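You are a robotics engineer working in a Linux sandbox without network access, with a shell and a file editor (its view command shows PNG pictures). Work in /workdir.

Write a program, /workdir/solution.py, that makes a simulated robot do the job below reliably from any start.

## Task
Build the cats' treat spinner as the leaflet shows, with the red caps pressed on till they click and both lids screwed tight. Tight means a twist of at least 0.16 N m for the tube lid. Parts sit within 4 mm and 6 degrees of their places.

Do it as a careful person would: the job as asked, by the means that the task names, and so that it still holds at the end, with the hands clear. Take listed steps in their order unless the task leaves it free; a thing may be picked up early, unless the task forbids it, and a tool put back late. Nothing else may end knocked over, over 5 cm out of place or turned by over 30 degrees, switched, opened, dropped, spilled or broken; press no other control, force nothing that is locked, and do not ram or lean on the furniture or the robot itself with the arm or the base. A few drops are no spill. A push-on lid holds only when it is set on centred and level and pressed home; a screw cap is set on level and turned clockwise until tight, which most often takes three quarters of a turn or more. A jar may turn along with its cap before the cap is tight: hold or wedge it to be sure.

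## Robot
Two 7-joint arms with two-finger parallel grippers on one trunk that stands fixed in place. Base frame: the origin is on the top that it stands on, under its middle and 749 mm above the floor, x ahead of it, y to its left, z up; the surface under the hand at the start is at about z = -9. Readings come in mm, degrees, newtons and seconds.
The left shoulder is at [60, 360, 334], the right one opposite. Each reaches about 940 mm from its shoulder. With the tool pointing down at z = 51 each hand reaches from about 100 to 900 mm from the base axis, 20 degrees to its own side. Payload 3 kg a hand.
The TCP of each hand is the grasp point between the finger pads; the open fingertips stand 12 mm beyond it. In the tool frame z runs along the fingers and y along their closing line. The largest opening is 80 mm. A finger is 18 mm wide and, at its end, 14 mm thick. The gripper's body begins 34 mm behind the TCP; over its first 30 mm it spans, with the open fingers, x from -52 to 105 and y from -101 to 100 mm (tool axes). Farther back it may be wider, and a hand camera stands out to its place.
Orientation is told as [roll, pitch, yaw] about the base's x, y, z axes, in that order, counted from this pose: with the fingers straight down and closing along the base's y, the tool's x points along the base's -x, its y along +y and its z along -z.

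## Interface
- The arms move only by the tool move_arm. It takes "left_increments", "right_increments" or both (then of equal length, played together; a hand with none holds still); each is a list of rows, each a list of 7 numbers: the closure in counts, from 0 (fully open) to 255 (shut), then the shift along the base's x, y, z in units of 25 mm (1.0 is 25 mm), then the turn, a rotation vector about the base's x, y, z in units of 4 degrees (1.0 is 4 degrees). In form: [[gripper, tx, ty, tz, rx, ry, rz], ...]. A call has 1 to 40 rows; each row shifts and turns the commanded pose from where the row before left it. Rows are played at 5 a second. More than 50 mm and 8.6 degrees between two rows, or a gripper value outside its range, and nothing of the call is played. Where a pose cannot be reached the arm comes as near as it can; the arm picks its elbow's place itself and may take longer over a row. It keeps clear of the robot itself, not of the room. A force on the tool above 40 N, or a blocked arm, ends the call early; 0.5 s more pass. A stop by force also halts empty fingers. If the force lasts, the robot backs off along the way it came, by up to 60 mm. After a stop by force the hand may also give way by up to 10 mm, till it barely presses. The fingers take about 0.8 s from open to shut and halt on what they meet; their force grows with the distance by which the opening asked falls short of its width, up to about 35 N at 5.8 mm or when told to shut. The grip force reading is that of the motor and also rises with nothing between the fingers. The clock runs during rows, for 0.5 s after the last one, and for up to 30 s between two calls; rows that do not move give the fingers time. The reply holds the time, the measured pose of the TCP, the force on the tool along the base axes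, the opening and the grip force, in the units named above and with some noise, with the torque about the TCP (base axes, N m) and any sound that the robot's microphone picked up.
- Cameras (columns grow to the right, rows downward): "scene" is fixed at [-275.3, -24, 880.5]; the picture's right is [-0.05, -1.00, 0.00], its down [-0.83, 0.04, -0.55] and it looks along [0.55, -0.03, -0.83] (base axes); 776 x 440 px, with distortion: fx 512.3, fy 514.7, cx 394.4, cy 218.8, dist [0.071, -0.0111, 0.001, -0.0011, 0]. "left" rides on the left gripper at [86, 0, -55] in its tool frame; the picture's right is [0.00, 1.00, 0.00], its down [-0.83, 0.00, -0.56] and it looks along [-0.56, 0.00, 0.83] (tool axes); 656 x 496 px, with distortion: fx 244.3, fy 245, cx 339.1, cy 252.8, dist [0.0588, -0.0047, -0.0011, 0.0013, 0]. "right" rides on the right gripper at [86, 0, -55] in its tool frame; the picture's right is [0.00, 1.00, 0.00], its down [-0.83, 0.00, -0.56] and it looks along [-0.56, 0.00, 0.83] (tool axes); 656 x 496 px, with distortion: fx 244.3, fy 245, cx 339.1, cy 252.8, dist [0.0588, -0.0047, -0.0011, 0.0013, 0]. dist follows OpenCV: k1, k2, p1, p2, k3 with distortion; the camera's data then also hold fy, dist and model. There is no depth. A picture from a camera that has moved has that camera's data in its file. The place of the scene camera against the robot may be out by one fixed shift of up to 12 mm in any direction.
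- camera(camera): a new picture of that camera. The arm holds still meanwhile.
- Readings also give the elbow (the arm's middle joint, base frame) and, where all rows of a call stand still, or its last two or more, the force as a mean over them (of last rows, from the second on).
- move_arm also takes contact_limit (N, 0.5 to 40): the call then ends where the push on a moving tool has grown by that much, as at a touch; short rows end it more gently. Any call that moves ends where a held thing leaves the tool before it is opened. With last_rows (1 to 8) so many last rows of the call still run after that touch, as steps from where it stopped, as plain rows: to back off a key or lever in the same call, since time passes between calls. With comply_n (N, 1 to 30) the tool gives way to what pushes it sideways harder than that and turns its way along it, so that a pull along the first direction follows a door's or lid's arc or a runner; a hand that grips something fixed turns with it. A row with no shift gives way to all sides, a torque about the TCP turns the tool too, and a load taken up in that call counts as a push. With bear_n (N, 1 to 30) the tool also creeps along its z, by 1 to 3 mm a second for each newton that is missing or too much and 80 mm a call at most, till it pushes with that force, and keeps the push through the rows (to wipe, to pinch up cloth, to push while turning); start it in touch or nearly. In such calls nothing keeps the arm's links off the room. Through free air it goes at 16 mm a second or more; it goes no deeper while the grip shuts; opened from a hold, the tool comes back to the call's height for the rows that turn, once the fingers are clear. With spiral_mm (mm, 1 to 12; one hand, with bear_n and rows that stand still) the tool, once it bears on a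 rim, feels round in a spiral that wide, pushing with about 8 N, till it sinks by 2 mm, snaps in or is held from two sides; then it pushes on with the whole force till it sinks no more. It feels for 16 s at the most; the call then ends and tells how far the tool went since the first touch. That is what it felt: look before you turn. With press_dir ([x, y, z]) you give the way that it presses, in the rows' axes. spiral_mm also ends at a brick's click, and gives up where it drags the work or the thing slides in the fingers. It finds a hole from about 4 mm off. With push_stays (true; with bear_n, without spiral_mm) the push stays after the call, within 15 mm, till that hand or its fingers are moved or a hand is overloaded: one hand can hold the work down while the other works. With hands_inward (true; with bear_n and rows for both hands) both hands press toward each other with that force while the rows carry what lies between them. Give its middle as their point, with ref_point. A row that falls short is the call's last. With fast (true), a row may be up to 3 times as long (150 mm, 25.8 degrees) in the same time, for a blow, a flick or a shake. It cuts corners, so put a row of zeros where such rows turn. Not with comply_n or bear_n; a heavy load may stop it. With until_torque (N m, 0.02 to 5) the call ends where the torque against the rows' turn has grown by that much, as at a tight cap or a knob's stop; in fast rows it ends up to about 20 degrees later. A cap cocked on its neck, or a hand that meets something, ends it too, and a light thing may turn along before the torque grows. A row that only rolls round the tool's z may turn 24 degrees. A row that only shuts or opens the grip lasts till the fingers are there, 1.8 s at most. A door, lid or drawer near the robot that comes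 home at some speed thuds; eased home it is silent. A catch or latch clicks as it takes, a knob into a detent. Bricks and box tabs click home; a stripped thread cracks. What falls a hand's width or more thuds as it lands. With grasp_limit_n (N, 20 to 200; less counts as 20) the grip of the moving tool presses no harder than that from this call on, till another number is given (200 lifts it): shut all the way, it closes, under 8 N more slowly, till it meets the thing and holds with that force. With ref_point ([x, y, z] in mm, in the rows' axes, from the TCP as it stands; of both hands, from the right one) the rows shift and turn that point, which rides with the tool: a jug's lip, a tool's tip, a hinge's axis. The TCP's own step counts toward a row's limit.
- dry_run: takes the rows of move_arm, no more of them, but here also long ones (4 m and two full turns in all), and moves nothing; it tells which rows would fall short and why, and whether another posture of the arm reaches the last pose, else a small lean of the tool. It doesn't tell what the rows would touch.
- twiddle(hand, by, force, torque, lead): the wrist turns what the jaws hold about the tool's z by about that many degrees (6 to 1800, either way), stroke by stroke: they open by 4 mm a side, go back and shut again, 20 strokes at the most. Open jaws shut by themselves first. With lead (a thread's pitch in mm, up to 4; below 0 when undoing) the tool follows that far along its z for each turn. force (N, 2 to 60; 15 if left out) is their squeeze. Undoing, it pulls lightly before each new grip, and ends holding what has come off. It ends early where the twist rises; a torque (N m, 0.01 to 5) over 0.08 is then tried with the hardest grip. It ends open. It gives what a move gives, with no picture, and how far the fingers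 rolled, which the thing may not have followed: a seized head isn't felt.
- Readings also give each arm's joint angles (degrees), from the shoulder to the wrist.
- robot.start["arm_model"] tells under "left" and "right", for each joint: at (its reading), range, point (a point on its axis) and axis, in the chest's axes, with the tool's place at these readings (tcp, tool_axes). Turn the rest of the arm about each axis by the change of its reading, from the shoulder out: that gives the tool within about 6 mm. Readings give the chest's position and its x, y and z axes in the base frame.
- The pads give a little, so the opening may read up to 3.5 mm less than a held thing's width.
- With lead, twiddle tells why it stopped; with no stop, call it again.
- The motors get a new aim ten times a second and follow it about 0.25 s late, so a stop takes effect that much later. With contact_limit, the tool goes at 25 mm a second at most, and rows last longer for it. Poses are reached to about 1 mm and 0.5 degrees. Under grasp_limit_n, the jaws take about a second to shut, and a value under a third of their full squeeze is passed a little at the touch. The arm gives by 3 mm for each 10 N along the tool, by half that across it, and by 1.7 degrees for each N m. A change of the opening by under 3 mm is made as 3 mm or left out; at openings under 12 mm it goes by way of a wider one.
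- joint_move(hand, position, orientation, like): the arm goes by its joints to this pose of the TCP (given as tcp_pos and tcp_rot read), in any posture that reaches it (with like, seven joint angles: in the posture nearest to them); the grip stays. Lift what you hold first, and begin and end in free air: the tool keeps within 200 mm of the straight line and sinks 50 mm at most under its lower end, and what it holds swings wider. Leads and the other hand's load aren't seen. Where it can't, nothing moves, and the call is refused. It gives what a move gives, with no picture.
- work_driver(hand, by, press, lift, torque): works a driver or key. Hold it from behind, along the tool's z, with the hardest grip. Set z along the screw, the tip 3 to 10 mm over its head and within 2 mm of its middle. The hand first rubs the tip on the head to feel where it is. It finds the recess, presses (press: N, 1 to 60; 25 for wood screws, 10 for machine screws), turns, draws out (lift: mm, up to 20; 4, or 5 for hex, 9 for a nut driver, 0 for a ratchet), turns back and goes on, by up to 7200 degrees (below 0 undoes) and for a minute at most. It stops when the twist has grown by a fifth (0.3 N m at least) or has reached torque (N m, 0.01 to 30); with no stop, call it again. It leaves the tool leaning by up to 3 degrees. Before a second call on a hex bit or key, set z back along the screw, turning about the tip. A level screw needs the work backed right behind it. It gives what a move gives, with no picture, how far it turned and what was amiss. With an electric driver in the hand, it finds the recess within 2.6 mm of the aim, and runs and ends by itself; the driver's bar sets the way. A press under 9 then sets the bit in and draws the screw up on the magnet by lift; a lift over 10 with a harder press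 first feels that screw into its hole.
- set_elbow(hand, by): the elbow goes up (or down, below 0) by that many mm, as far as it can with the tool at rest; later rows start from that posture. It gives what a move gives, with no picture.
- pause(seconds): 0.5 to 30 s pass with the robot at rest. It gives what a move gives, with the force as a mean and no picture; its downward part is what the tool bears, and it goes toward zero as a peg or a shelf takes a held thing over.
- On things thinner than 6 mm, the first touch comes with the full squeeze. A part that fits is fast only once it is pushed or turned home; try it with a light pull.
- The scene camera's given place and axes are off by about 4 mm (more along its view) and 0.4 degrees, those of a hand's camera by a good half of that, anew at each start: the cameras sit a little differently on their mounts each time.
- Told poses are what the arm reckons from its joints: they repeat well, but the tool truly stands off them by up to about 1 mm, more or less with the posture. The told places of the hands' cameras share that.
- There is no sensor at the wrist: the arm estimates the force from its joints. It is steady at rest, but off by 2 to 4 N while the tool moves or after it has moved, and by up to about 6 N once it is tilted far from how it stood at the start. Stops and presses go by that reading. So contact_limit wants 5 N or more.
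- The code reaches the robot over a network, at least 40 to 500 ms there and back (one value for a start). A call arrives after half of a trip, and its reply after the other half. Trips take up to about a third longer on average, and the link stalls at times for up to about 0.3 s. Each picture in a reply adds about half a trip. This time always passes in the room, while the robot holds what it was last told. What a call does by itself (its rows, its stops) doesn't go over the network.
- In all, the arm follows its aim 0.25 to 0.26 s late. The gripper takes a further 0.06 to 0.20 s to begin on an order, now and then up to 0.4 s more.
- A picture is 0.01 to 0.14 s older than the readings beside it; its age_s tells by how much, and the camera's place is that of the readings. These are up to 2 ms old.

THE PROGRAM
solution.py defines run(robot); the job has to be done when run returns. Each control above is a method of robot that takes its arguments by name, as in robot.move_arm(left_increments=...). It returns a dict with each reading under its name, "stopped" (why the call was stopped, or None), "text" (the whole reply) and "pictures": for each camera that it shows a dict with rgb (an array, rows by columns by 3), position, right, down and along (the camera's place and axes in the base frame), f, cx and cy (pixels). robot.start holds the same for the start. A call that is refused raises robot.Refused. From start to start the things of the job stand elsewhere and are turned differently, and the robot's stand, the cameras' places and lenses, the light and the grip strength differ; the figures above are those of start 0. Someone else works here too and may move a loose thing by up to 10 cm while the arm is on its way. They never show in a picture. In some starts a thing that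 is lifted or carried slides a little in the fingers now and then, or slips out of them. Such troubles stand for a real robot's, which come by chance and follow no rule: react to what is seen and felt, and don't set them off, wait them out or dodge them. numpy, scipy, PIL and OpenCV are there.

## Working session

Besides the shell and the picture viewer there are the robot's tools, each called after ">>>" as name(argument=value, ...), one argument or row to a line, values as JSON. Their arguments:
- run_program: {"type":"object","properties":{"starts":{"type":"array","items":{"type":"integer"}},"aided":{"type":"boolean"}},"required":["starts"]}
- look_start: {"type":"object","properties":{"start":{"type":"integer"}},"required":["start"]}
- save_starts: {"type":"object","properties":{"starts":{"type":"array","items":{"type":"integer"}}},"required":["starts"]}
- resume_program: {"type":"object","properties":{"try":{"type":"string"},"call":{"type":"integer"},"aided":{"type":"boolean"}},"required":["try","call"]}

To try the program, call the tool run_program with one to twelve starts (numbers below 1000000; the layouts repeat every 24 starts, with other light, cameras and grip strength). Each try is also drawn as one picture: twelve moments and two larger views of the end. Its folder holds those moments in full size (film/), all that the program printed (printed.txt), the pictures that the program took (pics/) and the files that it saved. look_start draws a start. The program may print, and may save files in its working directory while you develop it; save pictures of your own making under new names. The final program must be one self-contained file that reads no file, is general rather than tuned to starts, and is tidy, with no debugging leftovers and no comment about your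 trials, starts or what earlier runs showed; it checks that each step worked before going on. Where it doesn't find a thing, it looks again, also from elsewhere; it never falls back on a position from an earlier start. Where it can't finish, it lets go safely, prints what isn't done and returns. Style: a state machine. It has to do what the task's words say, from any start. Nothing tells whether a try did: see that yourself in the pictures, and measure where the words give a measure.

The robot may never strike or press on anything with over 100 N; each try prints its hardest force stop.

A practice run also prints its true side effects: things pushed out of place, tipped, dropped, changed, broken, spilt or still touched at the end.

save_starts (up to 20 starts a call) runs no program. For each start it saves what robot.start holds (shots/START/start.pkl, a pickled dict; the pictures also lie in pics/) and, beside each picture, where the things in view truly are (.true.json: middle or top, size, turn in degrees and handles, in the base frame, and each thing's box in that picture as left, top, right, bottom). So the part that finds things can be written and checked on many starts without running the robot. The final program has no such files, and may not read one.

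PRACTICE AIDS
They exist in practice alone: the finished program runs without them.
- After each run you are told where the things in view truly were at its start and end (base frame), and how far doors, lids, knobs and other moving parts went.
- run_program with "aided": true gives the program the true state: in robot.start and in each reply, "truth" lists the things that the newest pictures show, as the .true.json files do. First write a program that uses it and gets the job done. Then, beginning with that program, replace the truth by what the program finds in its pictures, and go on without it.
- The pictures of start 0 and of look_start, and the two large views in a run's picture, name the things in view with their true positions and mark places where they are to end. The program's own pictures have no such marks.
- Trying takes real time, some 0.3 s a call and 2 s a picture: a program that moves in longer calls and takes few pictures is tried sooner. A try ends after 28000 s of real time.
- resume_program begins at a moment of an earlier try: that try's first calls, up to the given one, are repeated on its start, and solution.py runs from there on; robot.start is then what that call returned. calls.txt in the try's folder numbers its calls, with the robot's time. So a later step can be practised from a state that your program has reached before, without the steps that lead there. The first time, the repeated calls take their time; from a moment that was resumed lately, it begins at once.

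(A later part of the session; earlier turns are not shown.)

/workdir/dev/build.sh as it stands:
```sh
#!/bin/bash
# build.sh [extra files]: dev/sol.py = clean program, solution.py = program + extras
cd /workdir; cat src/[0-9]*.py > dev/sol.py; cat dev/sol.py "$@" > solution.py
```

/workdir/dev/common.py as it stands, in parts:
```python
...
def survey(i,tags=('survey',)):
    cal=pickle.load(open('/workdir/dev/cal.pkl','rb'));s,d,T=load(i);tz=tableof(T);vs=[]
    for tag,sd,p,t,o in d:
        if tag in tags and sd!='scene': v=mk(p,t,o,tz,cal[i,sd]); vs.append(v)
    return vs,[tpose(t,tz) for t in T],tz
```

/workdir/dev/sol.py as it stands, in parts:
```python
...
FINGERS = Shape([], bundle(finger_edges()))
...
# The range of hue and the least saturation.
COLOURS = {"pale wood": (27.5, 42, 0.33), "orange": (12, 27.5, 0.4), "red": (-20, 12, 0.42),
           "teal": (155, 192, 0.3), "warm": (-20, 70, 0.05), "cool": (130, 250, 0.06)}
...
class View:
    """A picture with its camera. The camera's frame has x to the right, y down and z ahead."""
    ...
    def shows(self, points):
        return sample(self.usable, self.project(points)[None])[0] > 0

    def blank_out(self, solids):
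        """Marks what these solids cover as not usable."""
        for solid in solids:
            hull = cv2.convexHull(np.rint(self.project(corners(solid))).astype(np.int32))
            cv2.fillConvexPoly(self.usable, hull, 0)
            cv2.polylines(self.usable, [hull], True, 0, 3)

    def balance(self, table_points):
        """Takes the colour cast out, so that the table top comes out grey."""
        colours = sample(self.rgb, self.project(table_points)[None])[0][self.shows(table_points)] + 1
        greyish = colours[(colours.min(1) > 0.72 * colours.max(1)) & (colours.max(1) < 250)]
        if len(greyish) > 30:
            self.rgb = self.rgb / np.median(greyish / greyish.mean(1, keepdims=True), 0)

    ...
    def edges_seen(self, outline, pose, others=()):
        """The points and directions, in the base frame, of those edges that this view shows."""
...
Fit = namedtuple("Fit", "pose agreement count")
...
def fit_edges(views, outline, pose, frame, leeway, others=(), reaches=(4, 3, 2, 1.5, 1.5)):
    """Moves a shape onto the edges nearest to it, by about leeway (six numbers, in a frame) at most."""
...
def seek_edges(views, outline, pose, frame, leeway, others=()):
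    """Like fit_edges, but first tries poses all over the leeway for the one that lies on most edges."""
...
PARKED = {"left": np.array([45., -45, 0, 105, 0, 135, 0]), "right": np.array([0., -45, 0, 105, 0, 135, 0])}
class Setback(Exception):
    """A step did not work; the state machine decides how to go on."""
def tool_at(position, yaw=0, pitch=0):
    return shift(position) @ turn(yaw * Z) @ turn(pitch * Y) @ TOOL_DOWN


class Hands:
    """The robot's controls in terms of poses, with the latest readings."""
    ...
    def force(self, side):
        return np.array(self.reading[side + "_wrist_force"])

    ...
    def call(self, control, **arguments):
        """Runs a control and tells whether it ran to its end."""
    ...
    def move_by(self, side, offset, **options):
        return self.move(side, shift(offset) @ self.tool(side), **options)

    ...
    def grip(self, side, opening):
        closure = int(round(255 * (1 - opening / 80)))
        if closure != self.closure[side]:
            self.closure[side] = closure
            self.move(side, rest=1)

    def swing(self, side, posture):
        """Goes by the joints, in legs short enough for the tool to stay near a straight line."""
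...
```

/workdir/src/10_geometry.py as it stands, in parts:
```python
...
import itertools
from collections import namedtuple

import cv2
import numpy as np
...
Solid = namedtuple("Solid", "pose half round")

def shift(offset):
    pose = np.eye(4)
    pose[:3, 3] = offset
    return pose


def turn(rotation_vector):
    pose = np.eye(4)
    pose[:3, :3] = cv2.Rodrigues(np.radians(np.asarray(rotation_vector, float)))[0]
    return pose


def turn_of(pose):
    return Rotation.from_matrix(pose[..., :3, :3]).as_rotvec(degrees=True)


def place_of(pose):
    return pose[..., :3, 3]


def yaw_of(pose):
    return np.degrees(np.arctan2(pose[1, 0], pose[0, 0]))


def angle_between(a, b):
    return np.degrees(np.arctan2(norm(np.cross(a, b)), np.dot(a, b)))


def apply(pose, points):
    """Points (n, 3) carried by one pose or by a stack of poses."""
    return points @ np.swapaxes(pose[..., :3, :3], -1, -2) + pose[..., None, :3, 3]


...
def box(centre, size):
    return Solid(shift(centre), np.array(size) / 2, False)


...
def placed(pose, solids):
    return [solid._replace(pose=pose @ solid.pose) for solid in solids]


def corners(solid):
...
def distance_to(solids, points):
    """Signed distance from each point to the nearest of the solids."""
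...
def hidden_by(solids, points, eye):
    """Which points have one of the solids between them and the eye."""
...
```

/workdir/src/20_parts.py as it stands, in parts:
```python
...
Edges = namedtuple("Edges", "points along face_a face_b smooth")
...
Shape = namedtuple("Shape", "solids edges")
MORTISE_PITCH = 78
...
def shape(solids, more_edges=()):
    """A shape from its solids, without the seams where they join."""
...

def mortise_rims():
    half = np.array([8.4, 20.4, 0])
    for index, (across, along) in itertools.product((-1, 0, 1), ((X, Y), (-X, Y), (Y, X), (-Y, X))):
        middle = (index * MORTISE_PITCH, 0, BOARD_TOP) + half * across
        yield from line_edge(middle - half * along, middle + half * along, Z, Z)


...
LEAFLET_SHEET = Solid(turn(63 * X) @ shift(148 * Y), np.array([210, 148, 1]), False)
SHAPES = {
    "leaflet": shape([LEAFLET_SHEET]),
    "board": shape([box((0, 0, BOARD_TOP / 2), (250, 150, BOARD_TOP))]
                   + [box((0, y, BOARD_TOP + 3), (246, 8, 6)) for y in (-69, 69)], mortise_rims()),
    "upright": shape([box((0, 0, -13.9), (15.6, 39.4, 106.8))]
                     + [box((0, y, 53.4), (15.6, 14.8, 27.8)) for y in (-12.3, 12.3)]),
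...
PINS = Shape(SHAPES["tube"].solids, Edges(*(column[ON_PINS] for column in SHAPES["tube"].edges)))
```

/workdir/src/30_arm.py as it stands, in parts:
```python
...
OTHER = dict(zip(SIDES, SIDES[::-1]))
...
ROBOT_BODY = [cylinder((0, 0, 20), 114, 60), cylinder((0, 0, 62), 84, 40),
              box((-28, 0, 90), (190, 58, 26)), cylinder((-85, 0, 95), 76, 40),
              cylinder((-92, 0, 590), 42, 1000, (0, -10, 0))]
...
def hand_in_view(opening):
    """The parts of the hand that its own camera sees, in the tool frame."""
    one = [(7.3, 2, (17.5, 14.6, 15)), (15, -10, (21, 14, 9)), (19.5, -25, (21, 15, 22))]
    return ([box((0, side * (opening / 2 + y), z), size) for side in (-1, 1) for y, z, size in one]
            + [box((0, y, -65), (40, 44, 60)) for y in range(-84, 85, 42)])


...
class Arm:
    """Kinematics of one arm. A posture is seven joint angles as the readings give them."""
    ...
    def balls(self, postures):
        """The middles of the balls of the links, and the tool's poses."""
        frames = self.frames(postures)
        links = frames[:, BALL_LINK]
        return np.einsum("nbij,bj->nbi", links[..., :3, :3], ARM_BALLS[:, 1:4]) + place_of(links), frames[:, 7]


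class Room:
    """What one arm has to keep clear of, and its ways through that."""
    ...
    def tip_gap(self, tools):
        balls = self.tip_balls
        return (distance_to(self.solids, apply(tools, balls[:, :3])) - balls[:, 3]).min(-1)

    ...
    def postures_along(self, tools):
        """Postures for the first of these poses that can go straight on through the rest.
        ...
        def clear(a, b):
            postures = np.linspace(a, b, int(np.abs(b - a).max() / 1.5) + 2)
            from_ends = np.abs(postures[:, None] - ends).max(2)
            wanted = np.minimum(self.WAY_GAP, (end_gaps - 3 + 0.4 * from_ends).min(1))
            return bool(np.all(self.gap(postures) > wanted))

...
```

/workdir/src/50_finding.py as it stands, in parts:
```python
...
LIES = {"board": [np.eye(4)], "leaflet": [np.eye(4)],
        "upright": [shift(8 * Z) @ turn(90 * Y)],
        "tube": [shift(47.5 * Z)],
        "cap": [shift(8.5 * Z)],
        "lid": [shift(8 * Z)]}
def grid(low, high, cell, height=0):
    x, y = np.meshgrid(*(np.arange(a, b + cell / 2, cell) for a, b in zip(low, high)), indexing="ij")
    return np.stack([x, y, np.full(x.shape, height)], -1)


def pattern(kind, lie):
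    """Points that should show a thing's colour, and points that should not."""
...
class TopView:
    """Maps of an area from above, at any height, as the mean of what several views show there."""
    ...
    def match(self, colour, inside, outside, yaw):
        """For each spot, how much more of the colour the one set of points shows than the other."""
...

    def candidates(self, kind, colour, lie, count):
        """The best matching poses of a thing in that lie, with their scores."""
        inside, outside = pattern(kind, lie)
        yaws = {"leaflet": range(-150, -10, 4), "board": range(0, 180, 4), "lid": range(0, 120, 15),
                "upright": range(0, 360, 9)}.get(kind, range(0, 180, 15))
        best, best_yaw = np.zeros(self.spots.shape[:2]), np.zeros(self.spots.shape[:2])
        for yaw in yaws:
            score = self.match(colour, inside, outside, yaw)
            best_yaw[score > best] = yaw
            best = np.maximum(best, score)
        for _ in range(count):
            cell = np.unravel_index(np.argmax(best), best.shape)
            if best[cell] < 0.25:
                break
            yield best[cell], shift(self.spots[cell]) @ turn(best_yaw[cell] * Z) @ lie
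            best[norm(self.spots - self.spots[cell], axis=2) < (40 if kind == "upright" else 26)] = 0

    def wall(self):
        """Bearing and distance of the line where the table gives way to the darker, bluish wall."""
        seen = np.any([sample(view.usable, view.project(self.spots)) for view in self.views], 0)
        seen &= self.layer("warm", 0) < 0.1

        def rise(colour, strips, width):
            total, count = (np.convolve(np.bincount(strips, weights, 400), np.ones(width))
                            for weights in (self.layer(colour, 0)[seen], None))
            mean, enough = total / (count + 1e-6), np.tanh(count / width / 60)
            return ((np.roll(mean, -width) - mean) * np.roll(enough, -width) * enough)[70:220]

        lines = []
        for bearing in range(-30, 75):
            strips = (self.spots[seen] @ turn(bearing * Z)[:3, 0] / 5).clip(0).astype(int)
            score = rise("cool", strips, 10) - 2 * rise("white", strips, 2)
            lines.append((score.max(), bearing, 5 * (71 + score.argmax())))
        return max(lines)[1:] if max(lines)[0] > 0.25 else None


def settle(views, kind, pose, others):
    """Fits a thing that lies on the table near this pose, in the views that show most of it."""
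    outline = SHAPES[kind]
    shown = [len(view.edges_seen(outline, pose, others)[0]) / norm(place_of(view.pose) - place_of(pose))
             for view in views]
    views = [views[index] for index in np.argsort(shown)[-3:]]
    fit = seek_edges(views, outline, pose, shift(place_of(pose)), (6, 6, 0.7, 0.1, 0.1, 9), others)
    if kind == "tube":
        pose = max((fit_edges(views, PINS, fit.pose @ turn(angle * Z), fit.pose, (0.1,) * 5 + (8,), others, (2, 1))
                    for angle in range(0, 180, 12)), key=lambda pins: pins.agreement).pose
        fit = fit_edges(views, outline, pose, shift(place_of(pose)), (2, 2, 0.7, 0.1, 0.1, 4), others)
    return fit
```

View /workdir/dev/a.png

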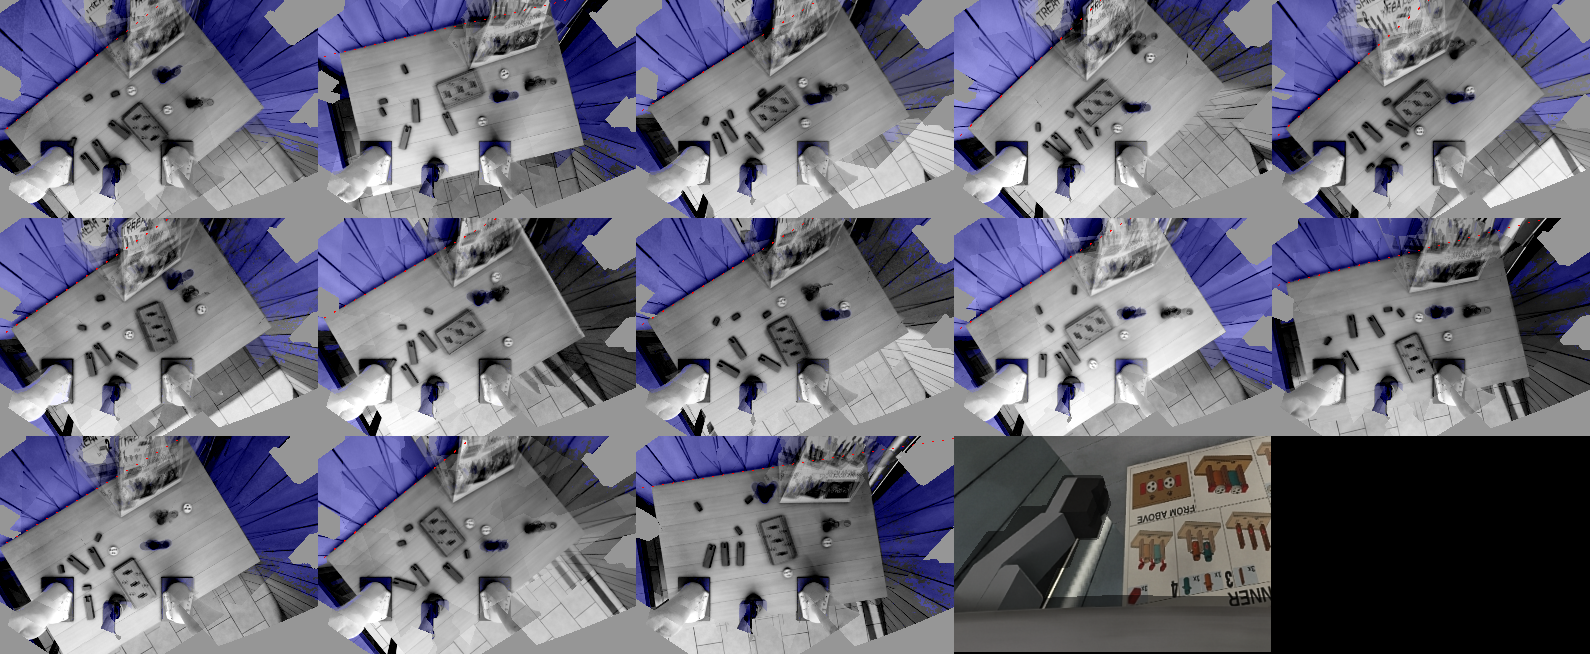

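```bash
cd /workdir && cat > src/55_bench.py <<'EOF'
# ---------------------------------------------------------------- what is known of the bench

# The places of the parts on the board, in the leaflet's order of work.
SEATS = {kind: [shift((index * MORTISE_PITCH, 0, height)) for index in indices]
         for kind, indices, height in (("upright", (-1, 0, 1), 74.5), ("tube", (-0.5, 0.5), 105.5),
                                       ("cap", (-1, 0, 1), 141.5), ("lid", (-0.5, 0.5), 153.5))}
WHOLE_TABLE = np.array([(-250, -1000), (950, 700)])


def beyond(bearing, distance):
    """All the space behind an upright plane."""
    return Solid(turn(bearing * Z) @ shift((distance + 500) * X), np.array([500, 2000, 2000]), False)


class Thing:
    """pose is None while it is not known; seat is None while the thing is loose."""

    def __init__(self, kind, colour):
        self.kind, self.colour, self.pose, self.seat = kind, colour, None, None

    def solids(self):
        if self.kind == "leaflet":
            return placed(self.pose, [LEAFLET_SHEET, box((0, 165, 130), (420, 60, 260))])
        return placed(self.pose, SHAPES[self.kind].solids)


class Bench:
    def __init__(self):
        self.table, self.wall = 0, None
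        self.board, self.leaflet = Thing("board", "pale wood"), Thing("leaflet", "warm")
        self.parts = [Thing(kind, colour) for kind, colour, count in (
            ("upright", "orange", 3), ("tube", "teal", 1), ("tube", "orange", 1),
            ("cap", "red", 3), ("lid", "white", 2)) for _ in range(count)]
        self.things = [self.board, self.leaflet] + self.parts

    def missing(self):
        return [thing for thing in self.things if thing.pose is None]

    def loose(self):
        return [part for part in self.parts if part.pose is not None and part.seat is None]

    def fitted(self):
        return [part for part in self.parts if part.seat is not None]

    def open_seats(self, kind):
        taken = [part.seat for part in self.fitted() if part.kind == kind]
        return [seat for seat in range(len(SEATS[kind])) if seat not in taken]

    def solids(self, *without):
        return [solid for thing in self.things if thing.pose is not None and thing not in without
                for solid in thing.solids()]

    def bounds(self):
        """The space that the arms stay out of: all but a little, until the bench has been seen."""
        if self.wall is None or self.leaflet.pose is None:
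            return [beyond(0, 720), beyond(25, 640), beyond(45, 590), box((1300, 0, 0), (1800, 3000, 560))]
        bearing, distance = self.wall
        places = np.array([place_of(thing.pose) for thing in self.things if thing.pose is not None])
        return [beyond(bearing, distance - 8)] + [
            beyond(side, max(780, 170 + (places @ turn(side * Z)[:3, 0]).max()))
            for side in (bearing - 90, bearing + 90)]

    def obstacles(self, *without, floor=0):
        return self.bounds() + self.solids(*without) + [box((0, 0, self.table + floor - 200), (4000, 4000, 400))]

    def bare_table(self, eye):
        """Points of the empty table top round the spot under a camera."""
        reach = 1.2 * (eye[2] - self.table) + 100
        points = grid(eye[:2] - reach, eye[:2] + reach, reach / 30, self.table).reshape(-1, 3)
        points = points[(points[:, 0] > 100) & (np.abs(points[:, 1]) < 560)]
        return points[distance_to(self.bounds()[:3] + self.solids() + ROBOT_BODY, points) > 25]

    def find(self, views, things, area=WHOLE_TABLE):
        """Looks for these things in an area, and notes the poses of those that it finds."""
        top = None
        for thing in things:
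            large = thing in (self.board, self.leaflet)
            if large or top is None or top.cell > 3:
                top = TopView(views, self.table, *area, 6 if large else 2.5)
            others, best = self.solids(thing, *(self.fitted() if large else ())) + ROBOT_BODY, 0.55
            for lie in LIES[thing.kind]:
                for score, pose in top.candidates(thing.kind, thing.colour, lie, others, 1 if large else 4):
                    if thing is self.leaflet:
                        fit = Fit(pose, score, 0)
                    else:
                        fit = settle(views, thing.kind, pose, others)
                    if fit.agreement > best:
                        best = fit.agreement
                        self.put(thing, fit.pose)

    def put(self, thing, pose):
        """Notes a thing's pose; what is fitted to the board goes with it."""
        if thing is self.board:
            self.table = place_of(pose)[2]
            for part in self.fitted():
                part.pose = pose @ part.on_board
        thing.pose = pose

    def fit(self, part, seat, pose):
        part.seat, part.pose, part.on_board = seat, pose, inv(self.board.pose) @ pose

    def track_board(self, view):
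        """Brings the pose of the board and all that is on it up to date."""
        built = [self.board] + self.fitted()
        outline = joined([(inv(self.board.pose) @ thing.pose, SHAPES[thing.kind]) for thing in built])
        fit = seek_edges([view], outline, self.board.pose, self.board.pose, (3, 3, 1.5, 0.01, 0.01, 1.5),
                         self.solids(*built) + ROBOT_BODY)
        if fit.agreement > 0.5 and fit.count > 80:
            self.put(self.board, fit.pose)
            return True
        return False

    def track_loose(self, view, wanted):
        """Brings the loose parts that a view shows well up to date, and above all the wanted one."""
        for part in self.loose():
            outline, others, place = SHAPES[part.kind], self.solids(part) + ROBOT_BODY, place_of(part.pose)
            points = np.vstack([corners(solid) for solid in part.solids()])
            if part is not wanted and (norm(place - place_of(view.pose)) > 350 or not view.shows(points).all()
                                       or hidden_by(others, points, place_of(view.pose)).any()):
                continue
            fit = seek_edges([view], outline, part.pose, shift(place), (3, 3, 0.3, 0.01, 0.01, 4), others)
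            if fit.agreement < (0.5 if part is wanted else 0.35):
                part.pose = None
                self.find([view], [part], (place[:2] - 180, place[:2] + 180))
            elif part is wanted:
                part.pose = with_pins([view], fit.pose, others) if part.kind == "tube" else fit.pose


EOF
cat > src/70_planning.py <<'EOF'
# ---------------------------------------------------------------- choosing what to move how

# tool is the tool's pose in the part's frame; a grasp with fits can put the part in its seat.
Grasp = namedtuple("Grasp", "tool width cost fits")

# A move of one part to a seat, or with seat None to a better spot on the table. grasp is the tool's
# pose in the part's frame, goal the part's pose in the frame of its seat, or in the base frame.
Move = namedtuple("Move", "cost part side grasp width opening seat goal")

# Heights of a part above its seat: where it first may touch, and where it is clear of everything.
ENTRY = {"upright": 20, "tube": 31, "cap": 9, "lid": 8}
CLEAR = {"upright": 95, "tube": 115, "cap": 50, "lid": 40}
SYMMETRIES = {kind: [turn(angle * Z) for angle in range(0, 360, 30 if kind == "lid" else 180)]
              for kind in SEATS}
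TRAVEL_HEIGHT = 80
LIFT = 115


def upright_grasps():
    """A slanted grasp takes an upright off the table and stands it up without letting go."""
    fitting = [Grasp(tool_at((-7.5, 0, z), 0, -slant), 40, cost, True)
               for slant, z, cost in ((45, 37.5, 0), (45, 52, 0.6), (55, 42, 0.4), (65, 52, 1.2))]
    shifting = [Grasp(tool_at((-7, 0, z), 0, -slant) @ turn(roll * Z), 40, abs(z) / 50 + abs(slant - 90) / 30, False)
                for z in (0, -45, 45) for slant in (90, 70, 110) for roll in (0, 180)]
    return fitting + shifting


def top_grasps(height, width, yaw=0):
    return [Grasp(tool_at((0, 0, height + abs(pitch) / 15), yaw, pitch), width, abs(pitch) / 12, yaw == 0)
            for pitch in (0, 15, -15, 30, -25)]


GRASPS = {"upright": upright_grasps(), "tube": top_grasps(29, 44),
          "cap": top_grasps(6, 46.5) + top_grasps(6, 22.5, 90), "lid": top_grasps(6.5, 49.5)}


def load_balls(kind, held):
    """Balls that mark the extent of a held part, in the tool frame."""
    points = np.vstack([corners(solid._replace(round=False)) for solid in SHAPES[kind].solids[:4]])
    return np.column_stack([apply(held, 0.9 * points), np.full(len(points), 5)])


class Planner:
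    EASY = 7

    def __init__(self, bench, arms):
        self.bench, self.arms, self.known = bench, arms, {}

    def room(self, side, solids, opening, load=None):
        other = OTHER[side]
        return Room(self.arms[side], solids, self.arms[other].balls(PARKED[other])[0][0], opening, load)

    def reach_cost(self, side, solids, opening, tool, height):
        """How awkward it is to come straight down to a pose; infinite if it cannot be done."""
        costs = self.room(side, solids, opening).postures_along([shift(height * Z) @ tool, tool])[1]
        return min(costs, default=np.inf)

    def picks(self, part, pose, side, grasp):
        """The ways to take a part with this grasp: cost, the turn of the grasp, the opening."""
        solids = self.bench.obstacles(part)
        for symmetry in SYMMETRIES[part.kind]:
            tool = pose @ symmetry @ grasp.tool
            for spare, gap, cost in ((16, 2, 0), (7, 0.5, 0.8), (4, 0.5, 2)):
                opening = grasp.width + spare
                if self.room(side, self.bench.solids(part), opening).tip_gap(tool) > gap:
                    yield cost + self.reach_cost(side, solids, opening, tool, LIFT), symmetry, opening
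                    break

    def best_pick(self, part, pose, side, grasp):
        return min(self.picks(part, pose, side, grasp), key=first, default=(np.inf, None, None))

    def best_fit(self, kind, seat, side, grasp, filled=()):
        """The cost and the part's turn for fitting it, if the seats in filled were taken before."""
        key = (kind, seat, side, id(grasp), frozenset(filled))
        if key not in self.known:
            seats = [self.bench.board.pose @ pose for pose in SEATS[kind]]
            solids = self.bench.obstacles() + [solid for other in filled
                                               for solid in placed(seats[other], SHAPES[kind].solids)]
            self.known[key] = min(
                ((grasp.cost + self.reach_cost(side, solids, grasp.width + 12, seats[seat] @ goal @ grasp.tool,
                                               CLEAR[kind]), goal) for goal in (np.eye(4), turn(180 * Z))), key=first)
        return self.known[key]

    def next_seats(self, kind):
        """The seats that may be filled next, with the cost that each choice adds for the rest."""
        seats = self.bench.open_seats(kind)
        if kind != "upright":
            return dict.fromkeys(seats, 0)

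        def cost_after(order):
            return sum(min(50, *(self.best_fit(kind, seat, side, grasp, order[:index])[0]
                                 for side in SIDES for grasp in GRASPS[kind] if grasp.fits))
                       for index, seat in enumerate(order) if index)

        return {seat: min(cost_after(order) for order in itertools.permutations(seats) if order[0] == seat)
                for seat in seats}

    def fitting_moves(self, part, pose):
        seats = self.next_seats(part.kind)
        for side, grasp in itertools.product(SIDES, GRASPS[part.kind]):
            if not grasp.fits:
                continue
            fits = {seat: self.best_fit(part.kind, seat, side, grasp) for seat in seats}
            seat = min(seats, key=lambda seat: seats[seat] + fits[seat][0])
            cost, goal = fits[seat]
            if cost < np.inf:
                pick_cost, symmetry, opening = self.best_pick(part, pose, side, grasp)
                if pick_cost < np.inf:
                    yield Move(cost + pick_cost + seats[seat] - min(seats.values()), part, side,
                               symmetry @ grasp.tool, grasp.width, opening, seat, goal @ inv(symmetry))

    def free_spots(self, part):
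        """Spots on the table that both arms reach and that have much room round them."""
        spots = grid((220, -380), (560, 300), 20, self.bench.table).reshape(-1, 3)
        room = np.minimum(distance_to(self.bench.solids(part), spots + 8 * Z),
                          distance_to(self.bench.bounds() + self.bench.leaflet.solids() + ROBOT_BODY, spots) - 70)
        merit = np.where(room > 55, room.clip(0, 130) - norm(spots[:, :2] - (370, 0), axis=1) / 8, -np.inf)
        for _ in range(5):
            if merit.max() > -np.inf:
                spot = spots[merit.argmax()]
                merit[norm(spots - spot, axis=1) < 90] = -np.inf
                yield spot

    def shifting_moves(self, part):
        """Moves that lay a part down where it is easier to take for fitting."""
        picks = sorted(((grasp.cost + cost, side, symmetry @ grasp.tool, grasp.width, opening)
                        for side, grasp in itertools.product(SIDES, GRASPS[part.kind])
                        for cost, symmetry, opening in self.picks(part, part.pose, side, grasp)
                        if cost < np.inf), key=first)[:6]
        solids, lie = self.bench.obstacles(part), LIES[part.kind][0]
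        if part.kind == "upright" and part.pose[2, 0] > 0:
            lie = lie @ turn(180 * Z)
        for spot, yaw in itertools.product(self.free_spots(part), range(0, 360, 45) if picks else ()):
            goal = shift(spot) @ turn(yaw * Z) @ lie
            if distance_to(self.bench.solids(part), load_balls(part.kind, goal)[:, :3]).min() < 30:
                continue
            cost, *how = min(((cost + self.reach_cost(side, solids, width + 12, goal @ grasp, LIFT),
                               side, grasp, width, opening) for cost, side, grasp, width, opening in picks), key=first)
            if cost < np.inf:
                for then in self.fitting_moves(part, goal):
                    yield Move(3 + (cost + then.cost) * 0.6, part, *how, None, goal)

    def best_move(self, kind):
        parts = [part for part in self.bench.loose() if part.kind == kind]
        moves = [move for part in parts for move in self.fitting_moves(part, part.pose)]
        for part in parts:
            if min(map(first, moves), default=np.inf) > self.EASY:
                moves += self.shifting_moves(part)
        return min(moves, key=first, default=None)


EOF
python - <<'EOF'
p='/workdir/src/10_geometry.py';s=open(p).read()
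s=s.replace("from collections import namedtuple\n","from collections import namedtuple\nfrom enum import Enum, auto\n").replace('''def shift(offset):''','''def first(entry):
    return entry[0]


def shift(offset):''',1)
open(p,'w').write(s)
p='/workdir/src/20_parts.py';s=open(p).read()
s=s.replace('''def mortise_rims():''','''def joined(posed_shapes):
    """One shape from several, each given with its pose."""
    solids, edges = [], []
    for pose, (own_solids, (points, *directions, smooth)) in posed_shapes:
        solids += placed(pose, own_solids)
        edges.append((apply(pose, points), *(vectors @ pose[:3, :3].T for vectors in directions), smooth))
    return Shape(solids, Edges(*map(np.concatenate, zip(*edges))))


def mortise_rims():''')
open(p,'w').write(s)
p='/workdir/src/50_finding.py';s=open(p).read()
a=s.index("    def candidates(");b=s.index("    def wall(")
s=s[:a]+'''    def candidates(self, kind, colour, lie, others, count):
        """The best matching poses of a thing in that lie and outside the others, with their scores."""
        inside, outside = pattern(kind, lie)
        yaws = {"leaflet": range(-150, -10, 4), "board": range(0, 180, 4), "lid": range(0, 120, 15),
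                "upright": range(0, 360, 9)}.get(kind, range(0, 180, 15))
        best, best_yaw = np.zeros(self.spots.shape[:2]), np.zeros(self.spots.shape[:2])
        for yaw in yaws:
            score = self.match(colour, inside, outside, yaw)
            best_yaw[score > best] = yaw
            best = np.maximum(best, score)
        likely = best > 0.25
        best[likely] *= distance_to(others, self.spots[likely] + 8 * Z) > 5
        for _ in range(count):
            cell = np.unravel_index(np.argmax(best), best.shape)
            if best[cell] <= 0.25:
                break
            yield best[cell], shift(self.spots[cell]) @ turn(best_yaw[cell] * Z) @ lie
            best[norm(self.spots - self.spots[cell], axis=2) < (40 if kind == "upright" else 26)] = 0

'''+s[b:]
a=s.index("def settle(")
s=s[:a]+'''def with_pins(views, pose, others):
    """A tube's pose, turned about its axis to where the views show its pins."""
    fits = [fit_edges(views, PINS, pose @ turn(angle * Z), pose, (0.1, 0.1, 0.1, 0.01, 0.01, 8), others, (3, 2, 1))
            for angle in range(-88, 90, 8)]
    return max(fits, key=lambda fit: fit.agreement * fit.count ** 0.3).pose


def settle(views, kind, pose, others):
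    """Fits a thing that lies on the table near this pose, in the views that show most of it."""
    outline, frame = SHAPES[kind], shift(place_of(pose))
    shown = [len(view.edges_seen(outline, pose, others)[0]) / norm(place_of(view.pose) - place_of(pose))
             for view in views]
    views = [views[index] for index in np.argsort(shown)[-3:]]
    leeway = (8, 8, 14, 0.01, 0.01, 4) if kind == "board" else (6, 6, 0.5, 0.01, 0.01, 9)
    pose = seek_edges(views, outline, pose, frame, leeway, others).pose
    if kind == "tube":
        pose = with_pins(views, pose, others)
    return fit_edges(views, outline, pose, frame, np.divide(leeway, 3), others)


'''
open(p,'w').write(s)
EOF
dev/build.sh dev/collect.py; cd dev; cat > t10.py <<'EOF'
from common import *
for i in map(int,sys.argv[1:]):
    vs,P,tz=survey(i);t0=time.time();B=Bench()
    B.find(vs,B.things); B.wall=TopView(vs,B.table,*WHOLE_TABLE,6).wall();out=[]
    for t in B.things:
        if t.pose is None: out.append(t.kind+' MISSING');continue
        k=t.kind;p=t.pose@shift(97*Y*(k=='leaflet'))
        q=min([q for kk,q in P if kk==k],key=lambda q:norm(place_of(q)-place_of(p))); e=norm((place_of(q)-place_of(p))[:2]); m={'upright':360,'lid':120}.get(k,180)
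        out.append(k[0]+'(%.1f %d)'%(e,(turn_of(p@inv(q))[2]+m/2)%m-m/2))
    print(i,'T %.1f'%(B.table-tz),*out,'t %.0f'%(time.time()-t0))
    pickle.dump(B,open(f'bench{i}.pkl','wb'))
EOF
python t10.py 0 1 2 3 4 5 6 7 8 9 10 11 12
```

```text
0 T -1.9 b(0.6 0) l(2.5 -2) u(1.8 0) u(1.8 0) u(2.2 0) t(1.6 0) t(0.7 0) c(2.3 2) c(2.2 -2) c(2.9 0) l(0.8 0) l(1.4 0) t 16
1 T -1.4 b(1.2 0) l(1.8 -2) u(1.1 0) u(1.9 0) u(1.1 0) t(2.2 -1) t(1.5 0) c(2.0 0) c(1.6 -1) c(1.1 1) l(1.4 0) l(2.9 0) t 16
2 T 1.4 b(2.7 0) l(5.3 0) u(2.5 0) u(4.2 0) upright MISSING t(1.1 0) t(2.0 0) c(1.9 -1) c(3.1 0) c(1.7 0) l(3.2 -1) l(1.8 0) t 15
3 T 0.3 b(1.5 0) l(7.6 -1) u(1.9 0) u(1.2 0) u(1.5 0) t(0.9 0) t(0.7 0) c(1.6 0) c(2.1 1) c(1.0 0) l(1.2 0) l(1.2 0) t 15
4 T -1.5 b(0.5 0) l(2.8 -1) u(0.9 0) u(1.0 0) u(0.9 0) t(0.2 0) t(1.3 0) c(1.4 0) c(1.0 3) c(1.3 0) l(0.9 0) l(1.1 0) t 15
5 T -1.8 b(1.1 0) l(8.8 -1) u(2.5 0) u(1.3 0) u(2.7 0) t(2.0 -1) t(2.8 0) c(3.6 -1) c(0.9 0) c(2.0 -1) l(2.0 0) l(1.2 0) t 13
6 T -1.2 b(0.8 0) l(5.1 -1) u(0.8 0) u(0.9 0) u(1.8 0) t(1.3 -1) t(0.5 0) c(1.5 -2) c(2.5 -2) c(1.7 -1) l(0.9 -1) l(1.4 1) t 14
7 T -1.7 b(1.7 0) l(6.2 -2) u(0.4 0) u(1.5 0) u(1.0 0) t(2.1 0) t(3.2 0) c(2.0 0) c(1.4 0) c(1.5 0) l(1.1 0) l(2.6 0) t 14
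8 T 2.9 b(2.5 0) l(9.8 -1) u(4.6 0) u(3.2 0) upright MISSING t(0.4 1) t(1.5 0) c(2.6 1) c(4.7 0) cap MISSING l(1.6 0) l(4.2 0) t 13
9 T -1.8 b(1.9 0) l(15.3 1) u(2.9 0) u(2.9 0) u(4.1 0) t(1.2 0) t(2.3 0) c(2.0 0) c(5.9 0) cap MISSING l(0.8 0) l(0.6 0) t 13
10 T -0.1 b(1.4 0) l(7.4 1) u(0.7 0) u(0.3 0) u(1.5 0) t(0.3 0) t(0.6 0) c(0.3 0) c(0.7 0) c(1.7 0) l(1.2 0) l(0.4 0) t 15
11 T -0.7 b(0.8 0) l(6.3 -2) u(1.4 0) u(1.0 0) u(0.3 0) t(0.6 -1) t(1.6 0) c(0.7 0) c(1.3 -1) c(1.8 0) l(0.7 2) l(0.6 2) t 14
12 T -0.8 b(2.2 0) l(1.4 -1) u(2.2 0) u(1.2 0) u(0.5 0) t(1.1 0) t(0.3 0) c(0.4 0) c(1.2 2) c(0.7 2) l(2.2 0) l(1.7 0) t 14
```

```bash
cd /workdir && cat > src/65_eyes.py <<'EOF'
class Eyes:
    """The hands' cameras. Where each truly sits is worked out from how it sees its own fingers."""

    def __init__(self, hands, bench):
        self.hands, self.bench, self.corrections = hands, bench, {}

    def shoot(self, side):
        """A picture taken at rest, with the tool's pose and opening."""
        self.hands.call("pause", seconds=0.6)
        picture = self.hands.robot.camera(camera=side)["pictures"][side]
        return picture, self.hands.tool(side), self.hands.opening(side)

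    def calibrate(self, side, shots):
        views = [View(picture) for picture, _, _ in shots]
        for view, (_, tool, _) in zip(views, shots):
            view.pose = inv(tool) @ view.pose
        mount = views[0].pose
        fit = seek_edges(views, FINGERS, np.eye(4), mount, (7, 7, 11, 0.05, 0.05, 0.2))
        if fit.agreement < 0.4:
            raise Setback(f"the {side} camera does not make out its fingers")
        self.corrections[side] = inv(mount) @ inv(fit.pose) @ mount

    def view(self, side, picture, tool, opening):
        view = View(picture)
        view.pose = view.pose @ self.corrections[side]
        view.blank_out(placed(tool, hand_in_view(opening)))
        view.balance(self.bench.bare_table(place_of(view.pose)))
        return view

    def look(self, side):
        return self.view(side, *self.shoot(side))


EOF
cat > src/80_job.py <<'EOF'
# ---------------------------------------------------------------- the job

# Poses (position, yaw, pitch) from which the hands' cameras cover the table between them.
LOOKOUTS = {"right": [((350, -330, 430), -15, 10), ((380, -520, 430), -50, 20),
                      ((380, -150, 430), 50, 20), ((270, -110, 400), 110, 25)],
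            "left": [((350, 170, 440), 35, 15), ((380, 60, 430), -30, 10), ((250, 110, 400), -110, 25)]}
MOST_SETBACKS = 25
LID_TORQUE = 0.3
SCREWING_HEIGHT = 163.5
LID_TRAVEL = 4.8


class State(Enum):
    SURVEY = auto()
    SEARCH = auto()
    CHOOSE = auto()
    APPROACH = auto()
    GRASP = auto()
    CARRY = auto()
    LAY_DOWN = auto()
    ALIGN = auto()
    INSERT = auto()
    PRESS = auto()
    SCREW = auto()
    CHECK = auto()
    RECOVER = auto()
    FINISH = auto()
    DONE = auto()


class Job:
    """The state machine. Each state is the method of its name, which returns the next state."""

    def __init__(self, robot):
        self.hands, self.bench = Hands(robot), Bench()
        self.eyes = Eyes(self.hands, self.bench)
        self.side, self.move, self.held = "right", None, None
        self.setbacks, self.tries = [], 0

    def run(self):
        state = State.SURVEY
        while state is not State.DONE:
            state = self.step(state)

    def step(self, state):
        try:
            return getattr(self, state.name.lower())()
        except Setback as setback:
            self.setbacks.append(str(setback))
            return State.RECOVER if len(self.setbacks) < MOST_SETBACKS else State.FINISH

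    # ---- helpers

    def tool(self):
        return self.hands.tool(self.side)

    def goal(self):
        """Where the part of the present move is to go."""
        move = self.move
        if move.seat is None:
            return move.goal
        return self.bench.board.pose @ SEATS[move.part.kind][move.seat] @ move.goal

    def tool_over_goal(self, height=0):
        return shift(height * Z) @ self.goal() @ inv(self.held)

    def height_over_goal(self):
        return (place_of(self.tool() @ self.held) - place_of(self.goal()))[2]

    def room(self, side, *without, floor=0, load=None):
        other = OTHER[side]
        other_balls = self.hands.arms[other].balls(self.hands.posture(other))[0][0]
        return Room(self.hands.arms[side], self.bench.obstacles(*without, floor=floor), other_balls,
                    self.hands.opening(side), load)

    def travel(self, side, postures):
        """Goes to the first of these postures to which there is a clear way."""
        load = load_balls(self.move.part.kind, self.held) if self.held is not None else None
        room = self.room(side, floor=TRAVEL_HEIGHT, load=load)
        for posture in postures:
            way = room.way(self.hands.posture(side), posture)
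            if way is not None:
                if not all(self.hands.swing(side, leg) for leg in way[1:]):
                    raise Setback(f"the {side} arm was stopped on its way")
                return
        raise Setback(f"the {side} arm finds no way")

    def park(self, side):
        if np.abs(self.hands.posture(side) - PARKED[side]).max() > 15:
            self.travel(side, [PARKED[side]])

    def use(self, side):
        self.park(OTHER[side])
        self.side = side

    def postures_along(self, *tools, without=()):
        postures, costs = self.room(self.side, *without).postures_along(list(tools))
        return postures[np.argsort(costs + norm(postures - self.hands.posture(self.side), axis=1) / 200)[:4]]

    def go(self, tool, **options):
        if not self.hands.move(self.side, tool, **options):
            raise Setback(f"a move ended early: {self.hands.reading['stopped']}")

    def check_hold(self):
        if abs(self.hands.opening(self.side) - self.move.width) > 4:
            raise Setback(f"the {self.move.part.kind} is not held")

    def measure(self):
        """Takes a picture to see how the part sits in the hand, and where the board is."""
        kind, bench = self.move.part.kind, self.bench
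        view = self.eyes.look(self.side)
        self.check_hold()
        fit = seek_edges([view], SHAPES[kind], self.tool() @ self.held, self.tool(), (4, 0.3, 4, 0.5, 6, 0.5))
        if fit.agreement < 0.4:
            raise Setback(f"the {kind} does not sit in the hand as it should")
        self.held = inv(self.tool()) @ fit.pose
        view.blank_out(placed(fit.pose, SHAPES[kind].solids))
        if self.move.seat is not None and not bench.track_board(view):
            raise Setback("the board is not where it was")

    # ---- states

    def survey(self):
        hands, bench, views = self.hands, self.bench, []
        for side in SIDES:
            x, _, z = place_of(hands.tool(side))
            if z < 400 and bench.wall is None:
                hands.move_by(side, (np.clip(430 - x, -120, 0), 0, 420 - z))
        for side, lookouts in LOOKOUTS.items():
            self.use(side)
            hands.grip(side, 80)
            shots = []
            for lookout in lookouts:
                postures = self.postures_along(tool_at(*lookout))
                if len(postures):
                    self.travel(side, postures)
                    shots.append(self.eyes.shoot(side))
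            if side not in self.eyes.corrections:
                self.eyes.calibrate(side, shots)
            views += [self.eyes.view(side, *shot) for shot in shots]
        bench.find(views, bench.missing())
        bench.wall = bench.wall or TopView(views, bench.table, *WHOLE_TABLE, 6).wall()
        if bench.missing() or bench.wall is None:
            raise Setback("not everything was found")
        return State.CHOOSE

    def search(self):
        return State.SURVEY

    def choose(self):
        if self.bench.missing():
            return State.SEARCH
        kind = next((kind for kind in SEATS if self.bench.open_seats(kind)), None)
        if kind is None:
            return State.FINISH
        self.move, self.tries = Planner(self.bench, self.hands.arms).best_move(kind), 0
        if self.move is None:
            raise Setback(f"no {kind} can be reached")
        return State.APPROACH

    def approach(self):
        move, part = self.move, self.move.part
        planned = part.pose @ move.grasp
        self.use(move.side)
        self.hands.grip(self.side, move.opening)
        self.travel(self.side, self.postures_along(shift(LIFT * Z) @ planned, planned, without=[part]))
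        for height in (LIFT, 40):
            if height < LIFT:
                self.go(shift(height * Z) @ part.pose @ move.grasp, step=15)
            self.bench.track_loose(self.eyes.look(self.side), part)
            if part.pose is None or not near(part.pose @ move.grasp, planned, 8, 8):
                self.go(shift(LIFT * Z) @ planned)
                return State.CHOOSE
        return State.GRASP

    def grasp(self):
        part = self.move.part
        tool = part.pose @ self.move.grasp
        self.hands.move(self.side, shift(30 * Z) @ tool, tool, step=5, contact_limit=10)
        if not near(self.tool(), tool, 2.5, 2):
            raise Setback(f"the fingers met something beside the {part.kind}")
        self.hands.grip(self.side, 0)
        self.held, part.pose = inv(self.tool()) @ part.pose, None
        self.check_hold()
        self.go(shift(LIFT * Z) @ tool, step=15)
        self.check_hold()
        return State.CARRY

    def carry(self):
        height = LIFT if self.move.seat is None else CLEAR[self.move.part.kind]
        self.travel(self.side, self.postures_along(self.tool_over_goal(height), self.tool_over_goal()))
        self.measure()
        return State.LAY_DOWN if self.move.seat is None else State.ALIGN

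    def lay_down(self):
        self.go(self.tool_over_goal(12), step=15)
        self.hands.move(self.side, self.tool_over_goal(-0.5), step=2, contact_limit=7)
        self.let_go()
        self.go(shift(LIFT * Z) @ self.tool())
        return State.CHOOSE

    def let_go(self):
        self.move.part.pose, self.held = self.tool() @ self.held, None
        self.hands.grip(self.side, self.move.width + 12)

    def align(self):
        height = ENTRY[self.move.part.kind] + 7
        self.hands.move(self.side, self.tool_over_goal(self.height_over_goal()))
        for _ in range(3):
            self.go(self.tool_over_goal(height), step=12)
            self.measure()
            if near(self.tool(), self.tool_over_goal(height), 1.5, 1):
                break
        return State.INSERT

    def insert(self):
        hands, kind = self.hands, self.move.part.kind
        self.go(self.tool_over_goal(ENTRY[kind] + 3), step=2)
        hands.move(self.side, self.tool_over_goal(ENTRY[kind] + 1), self.tool_over_goal(-1), step=2, contact_limit=7)
        if self.height_over_goal() > 4:
            self.check_hold()
            hands.move(self.side, rest=10, bear_n=10, spiral_mm=3, press_dir=[0, 0, -1])
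        self.check_hold()
        if self.height_over_goal() > 4:
            self.tries += 1
            if self.tries > 2:
                raise Setback(f"the {kind} does not go in")
            return State.ALIGN
        if kind == "cap":
            return State.PRESS
        self.let_go()
        return State.SCREW if kind == "lid" else State.CHECK

    def press(self):
        hands = self.hands
        hands.sounds.clear()
        for depth in (5, 3, 2, 1):
            hands.move_by(self.side, -depth * Z, step=1)
            if any("snap" in sound for sound in hands.sounds):
                break
        else:
            raise Setback("the cap does not click")
        self.let_go()
        return State.CHECK

    def screw(self):
        hands = self.hands
        tool = tool_at((*place_of(self.goal())[:2], self.bench.table + SCREWING_HEIGHT), yaw_of(self.tool()) + 180)
        self.go(tool)
        hands.call("twiddle", hand=self.side, by=1080, force=30, torque=LID_TORQUE, lead=0.3)
        hands.call("twiddle", hand=self.side, by=1080, force=30, torque=LID_TORQUE, lead=0.3)
        return State.CHECK

    def check(self):
        part, goal = self.move.part, self.goal()
        self.go(shift(60 * Z) @ self.tool(), step=15)
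        if part.kind == "lid":
            goal = goal @ shift(-LID_TRAVEL * Z)
        view = self.eyes.look(self.side)
        fit = max((seek_edges([view], SHAPES[part.kind], goal @ turn(angle * Z), goal, (2, 2, 3, 2, 1, 8),
                              self.bench.solids(part)) for angle in range(0, 120 if part.kind == "lid" else 1, 15)),
                  key=lambda fit: fit.agreement)
        self.checked = fit
        self.bench.fit(part, self.move.seat, fit.pose if part.kind == "lid" else goal)
        self.go(shift(40 * Z) @ self.tool())
        return State.CHOOSE

    def recover(self):
        return State.FINISH

    def finish(self):
        for side in SIDES:
            try:
                self.park(side)
            except Setback:
                pass
        return State.DONE


def run(robot):
    Job(robot).run()
EOF
python - <<'EOF'
p='/workdir/src/10_geometry.py';s=open(p).read()
s=s.replace('''def apply(pose''','''def near(a, b, distance, angle):
    return norm(place_of(a) - place_of(b)) < distance and norm(turn_of(inv(a) @ b)) < angle


def apply(pose''',1)
open(p,'w').write(s)
EOF
cat > dev/collect2.py <<'EOF'
import pickle,time
def log(*a): print(*a,file=open('log.txt','a'))
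def run(robot):
    np.set_printoptions(precision=1,suppress=True,linewidth=150)
    J=Job(robot);data=[];sh=J.eyes.shoot
    def shoot(side): r=sh(side); data.append(('survey',side,*r)); return r
    J.eyes.shoot=shoot
    log(J.step(State.SURVEY),J.setbacks,J.bench.table,J.bench.wall,J.hands.reading['time'])
    pickle.dump(data,open('data.pkl','wb'));pickle.dump(J.eyes.corrections,open('cal.pkl','wb'))
    spot=next(Planner(J.bench,J.hands.arms).free_spots(None),None)
    if spot is None: return
    T=tool_at(spot+18*Z,-30); J.hands.grip('left',46); J.travel('left',J.postures_along(shift(120*Z)@T,T)); J.go(T)
    J.hands.move_by('left',-14*Z,step=1,contact_limit=8); log('touch',place_of(J.tool())[2]-J.bench.table,J.hands.force('left'))
EOF
dev/build.sh dev/collect2.py; cd dev; cat > t11.py <<'EOF'
from common import *
for i in map(int,sys.argv[1:]):
    B=pickle.load(open(f'bench{i}.pkl','rb')); s=pickle.load(open(f'/workdir/shots/{i}/start.pkl','rb')); arms={k:Arm(k,s) for k in SIDES}; out=[];t0=time.time()
    for n in range(18):
        kind=next((k for k in SEATS if B.open_seats(k)),None)
        if kind is None: break
        m=Planner(B,arms).best_move(kind)
        if m is None: out.append(kind+' NONE');break
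        out.append('%s%s%s:%.1f/%d'%(kind[0],m.side[0].upper(),'>' if m.seat is None else m.seat,m.cost,round(angle_between(m.grasp[:3,2],-Z))))
        if m.seat is None: m.part.pose=m.goal
        else: B.fit(m.part,m.seat,B.board.pose@SEATS[kind][m.seat]@m.goal)
    print(i,*out,'t%.0f'%(time.time()-t0),flush=True)
EOF
timeout 500 python t11.py 0 1 3 4 10
```

```text
0 uR0:1.6/55 uR1:1.3/55 uR>:5.7/90 uR2:1.0/55 tL1:1.1/0 tR0:6.7/15 cL1:0.5/0 cL2:1.3/0 cR>:7.2/15 cL0:2.7/15 lL1:0.3/0 lL0:1.2/0 t22
1 uR2:1.0/55 uR1:1.0/55 uR0:5.9/65 tR1:0.8/0 tR0:1.9/0 cL1:0.3/0 cR2:0.8/0 cR0:0.8/0 lL1:0.3/0 lR0:0.6/0 t14
3 uR2:2.0/55 uR>:4.2/90 uR1:1.1/55 uL>:4.6/90 uR0:0.9/55 tL0:0.7/0 tR1:1.4/0 cR0:0.9/0 cL1:1.2/0 cL2:1.3/0 lL1:0.8/0 lR0:0.9/0 t25
4 uR2:1.2/55 uR1:2.0/55 uR0:3.2/45 tL0:2.2/15 tR1:3.7/15 cL1:0.7/0 cR0:4.7/30 cR2:6.1/15 lL1:0.7/0 lR0:1.7/0 t13
10 uR0:2.2/55 uR1:2.4/55 uR>:6.2/90 uR2:1.0/55 tL1:0.6/0 tL0:2.5/0 cL1:1.3/0 cR>:4.8/0 cL2:1.6/0 cR>:7.5/15 cL0:4.2/15 lL1:1.1/0 lR0:5.5/30 t47
```

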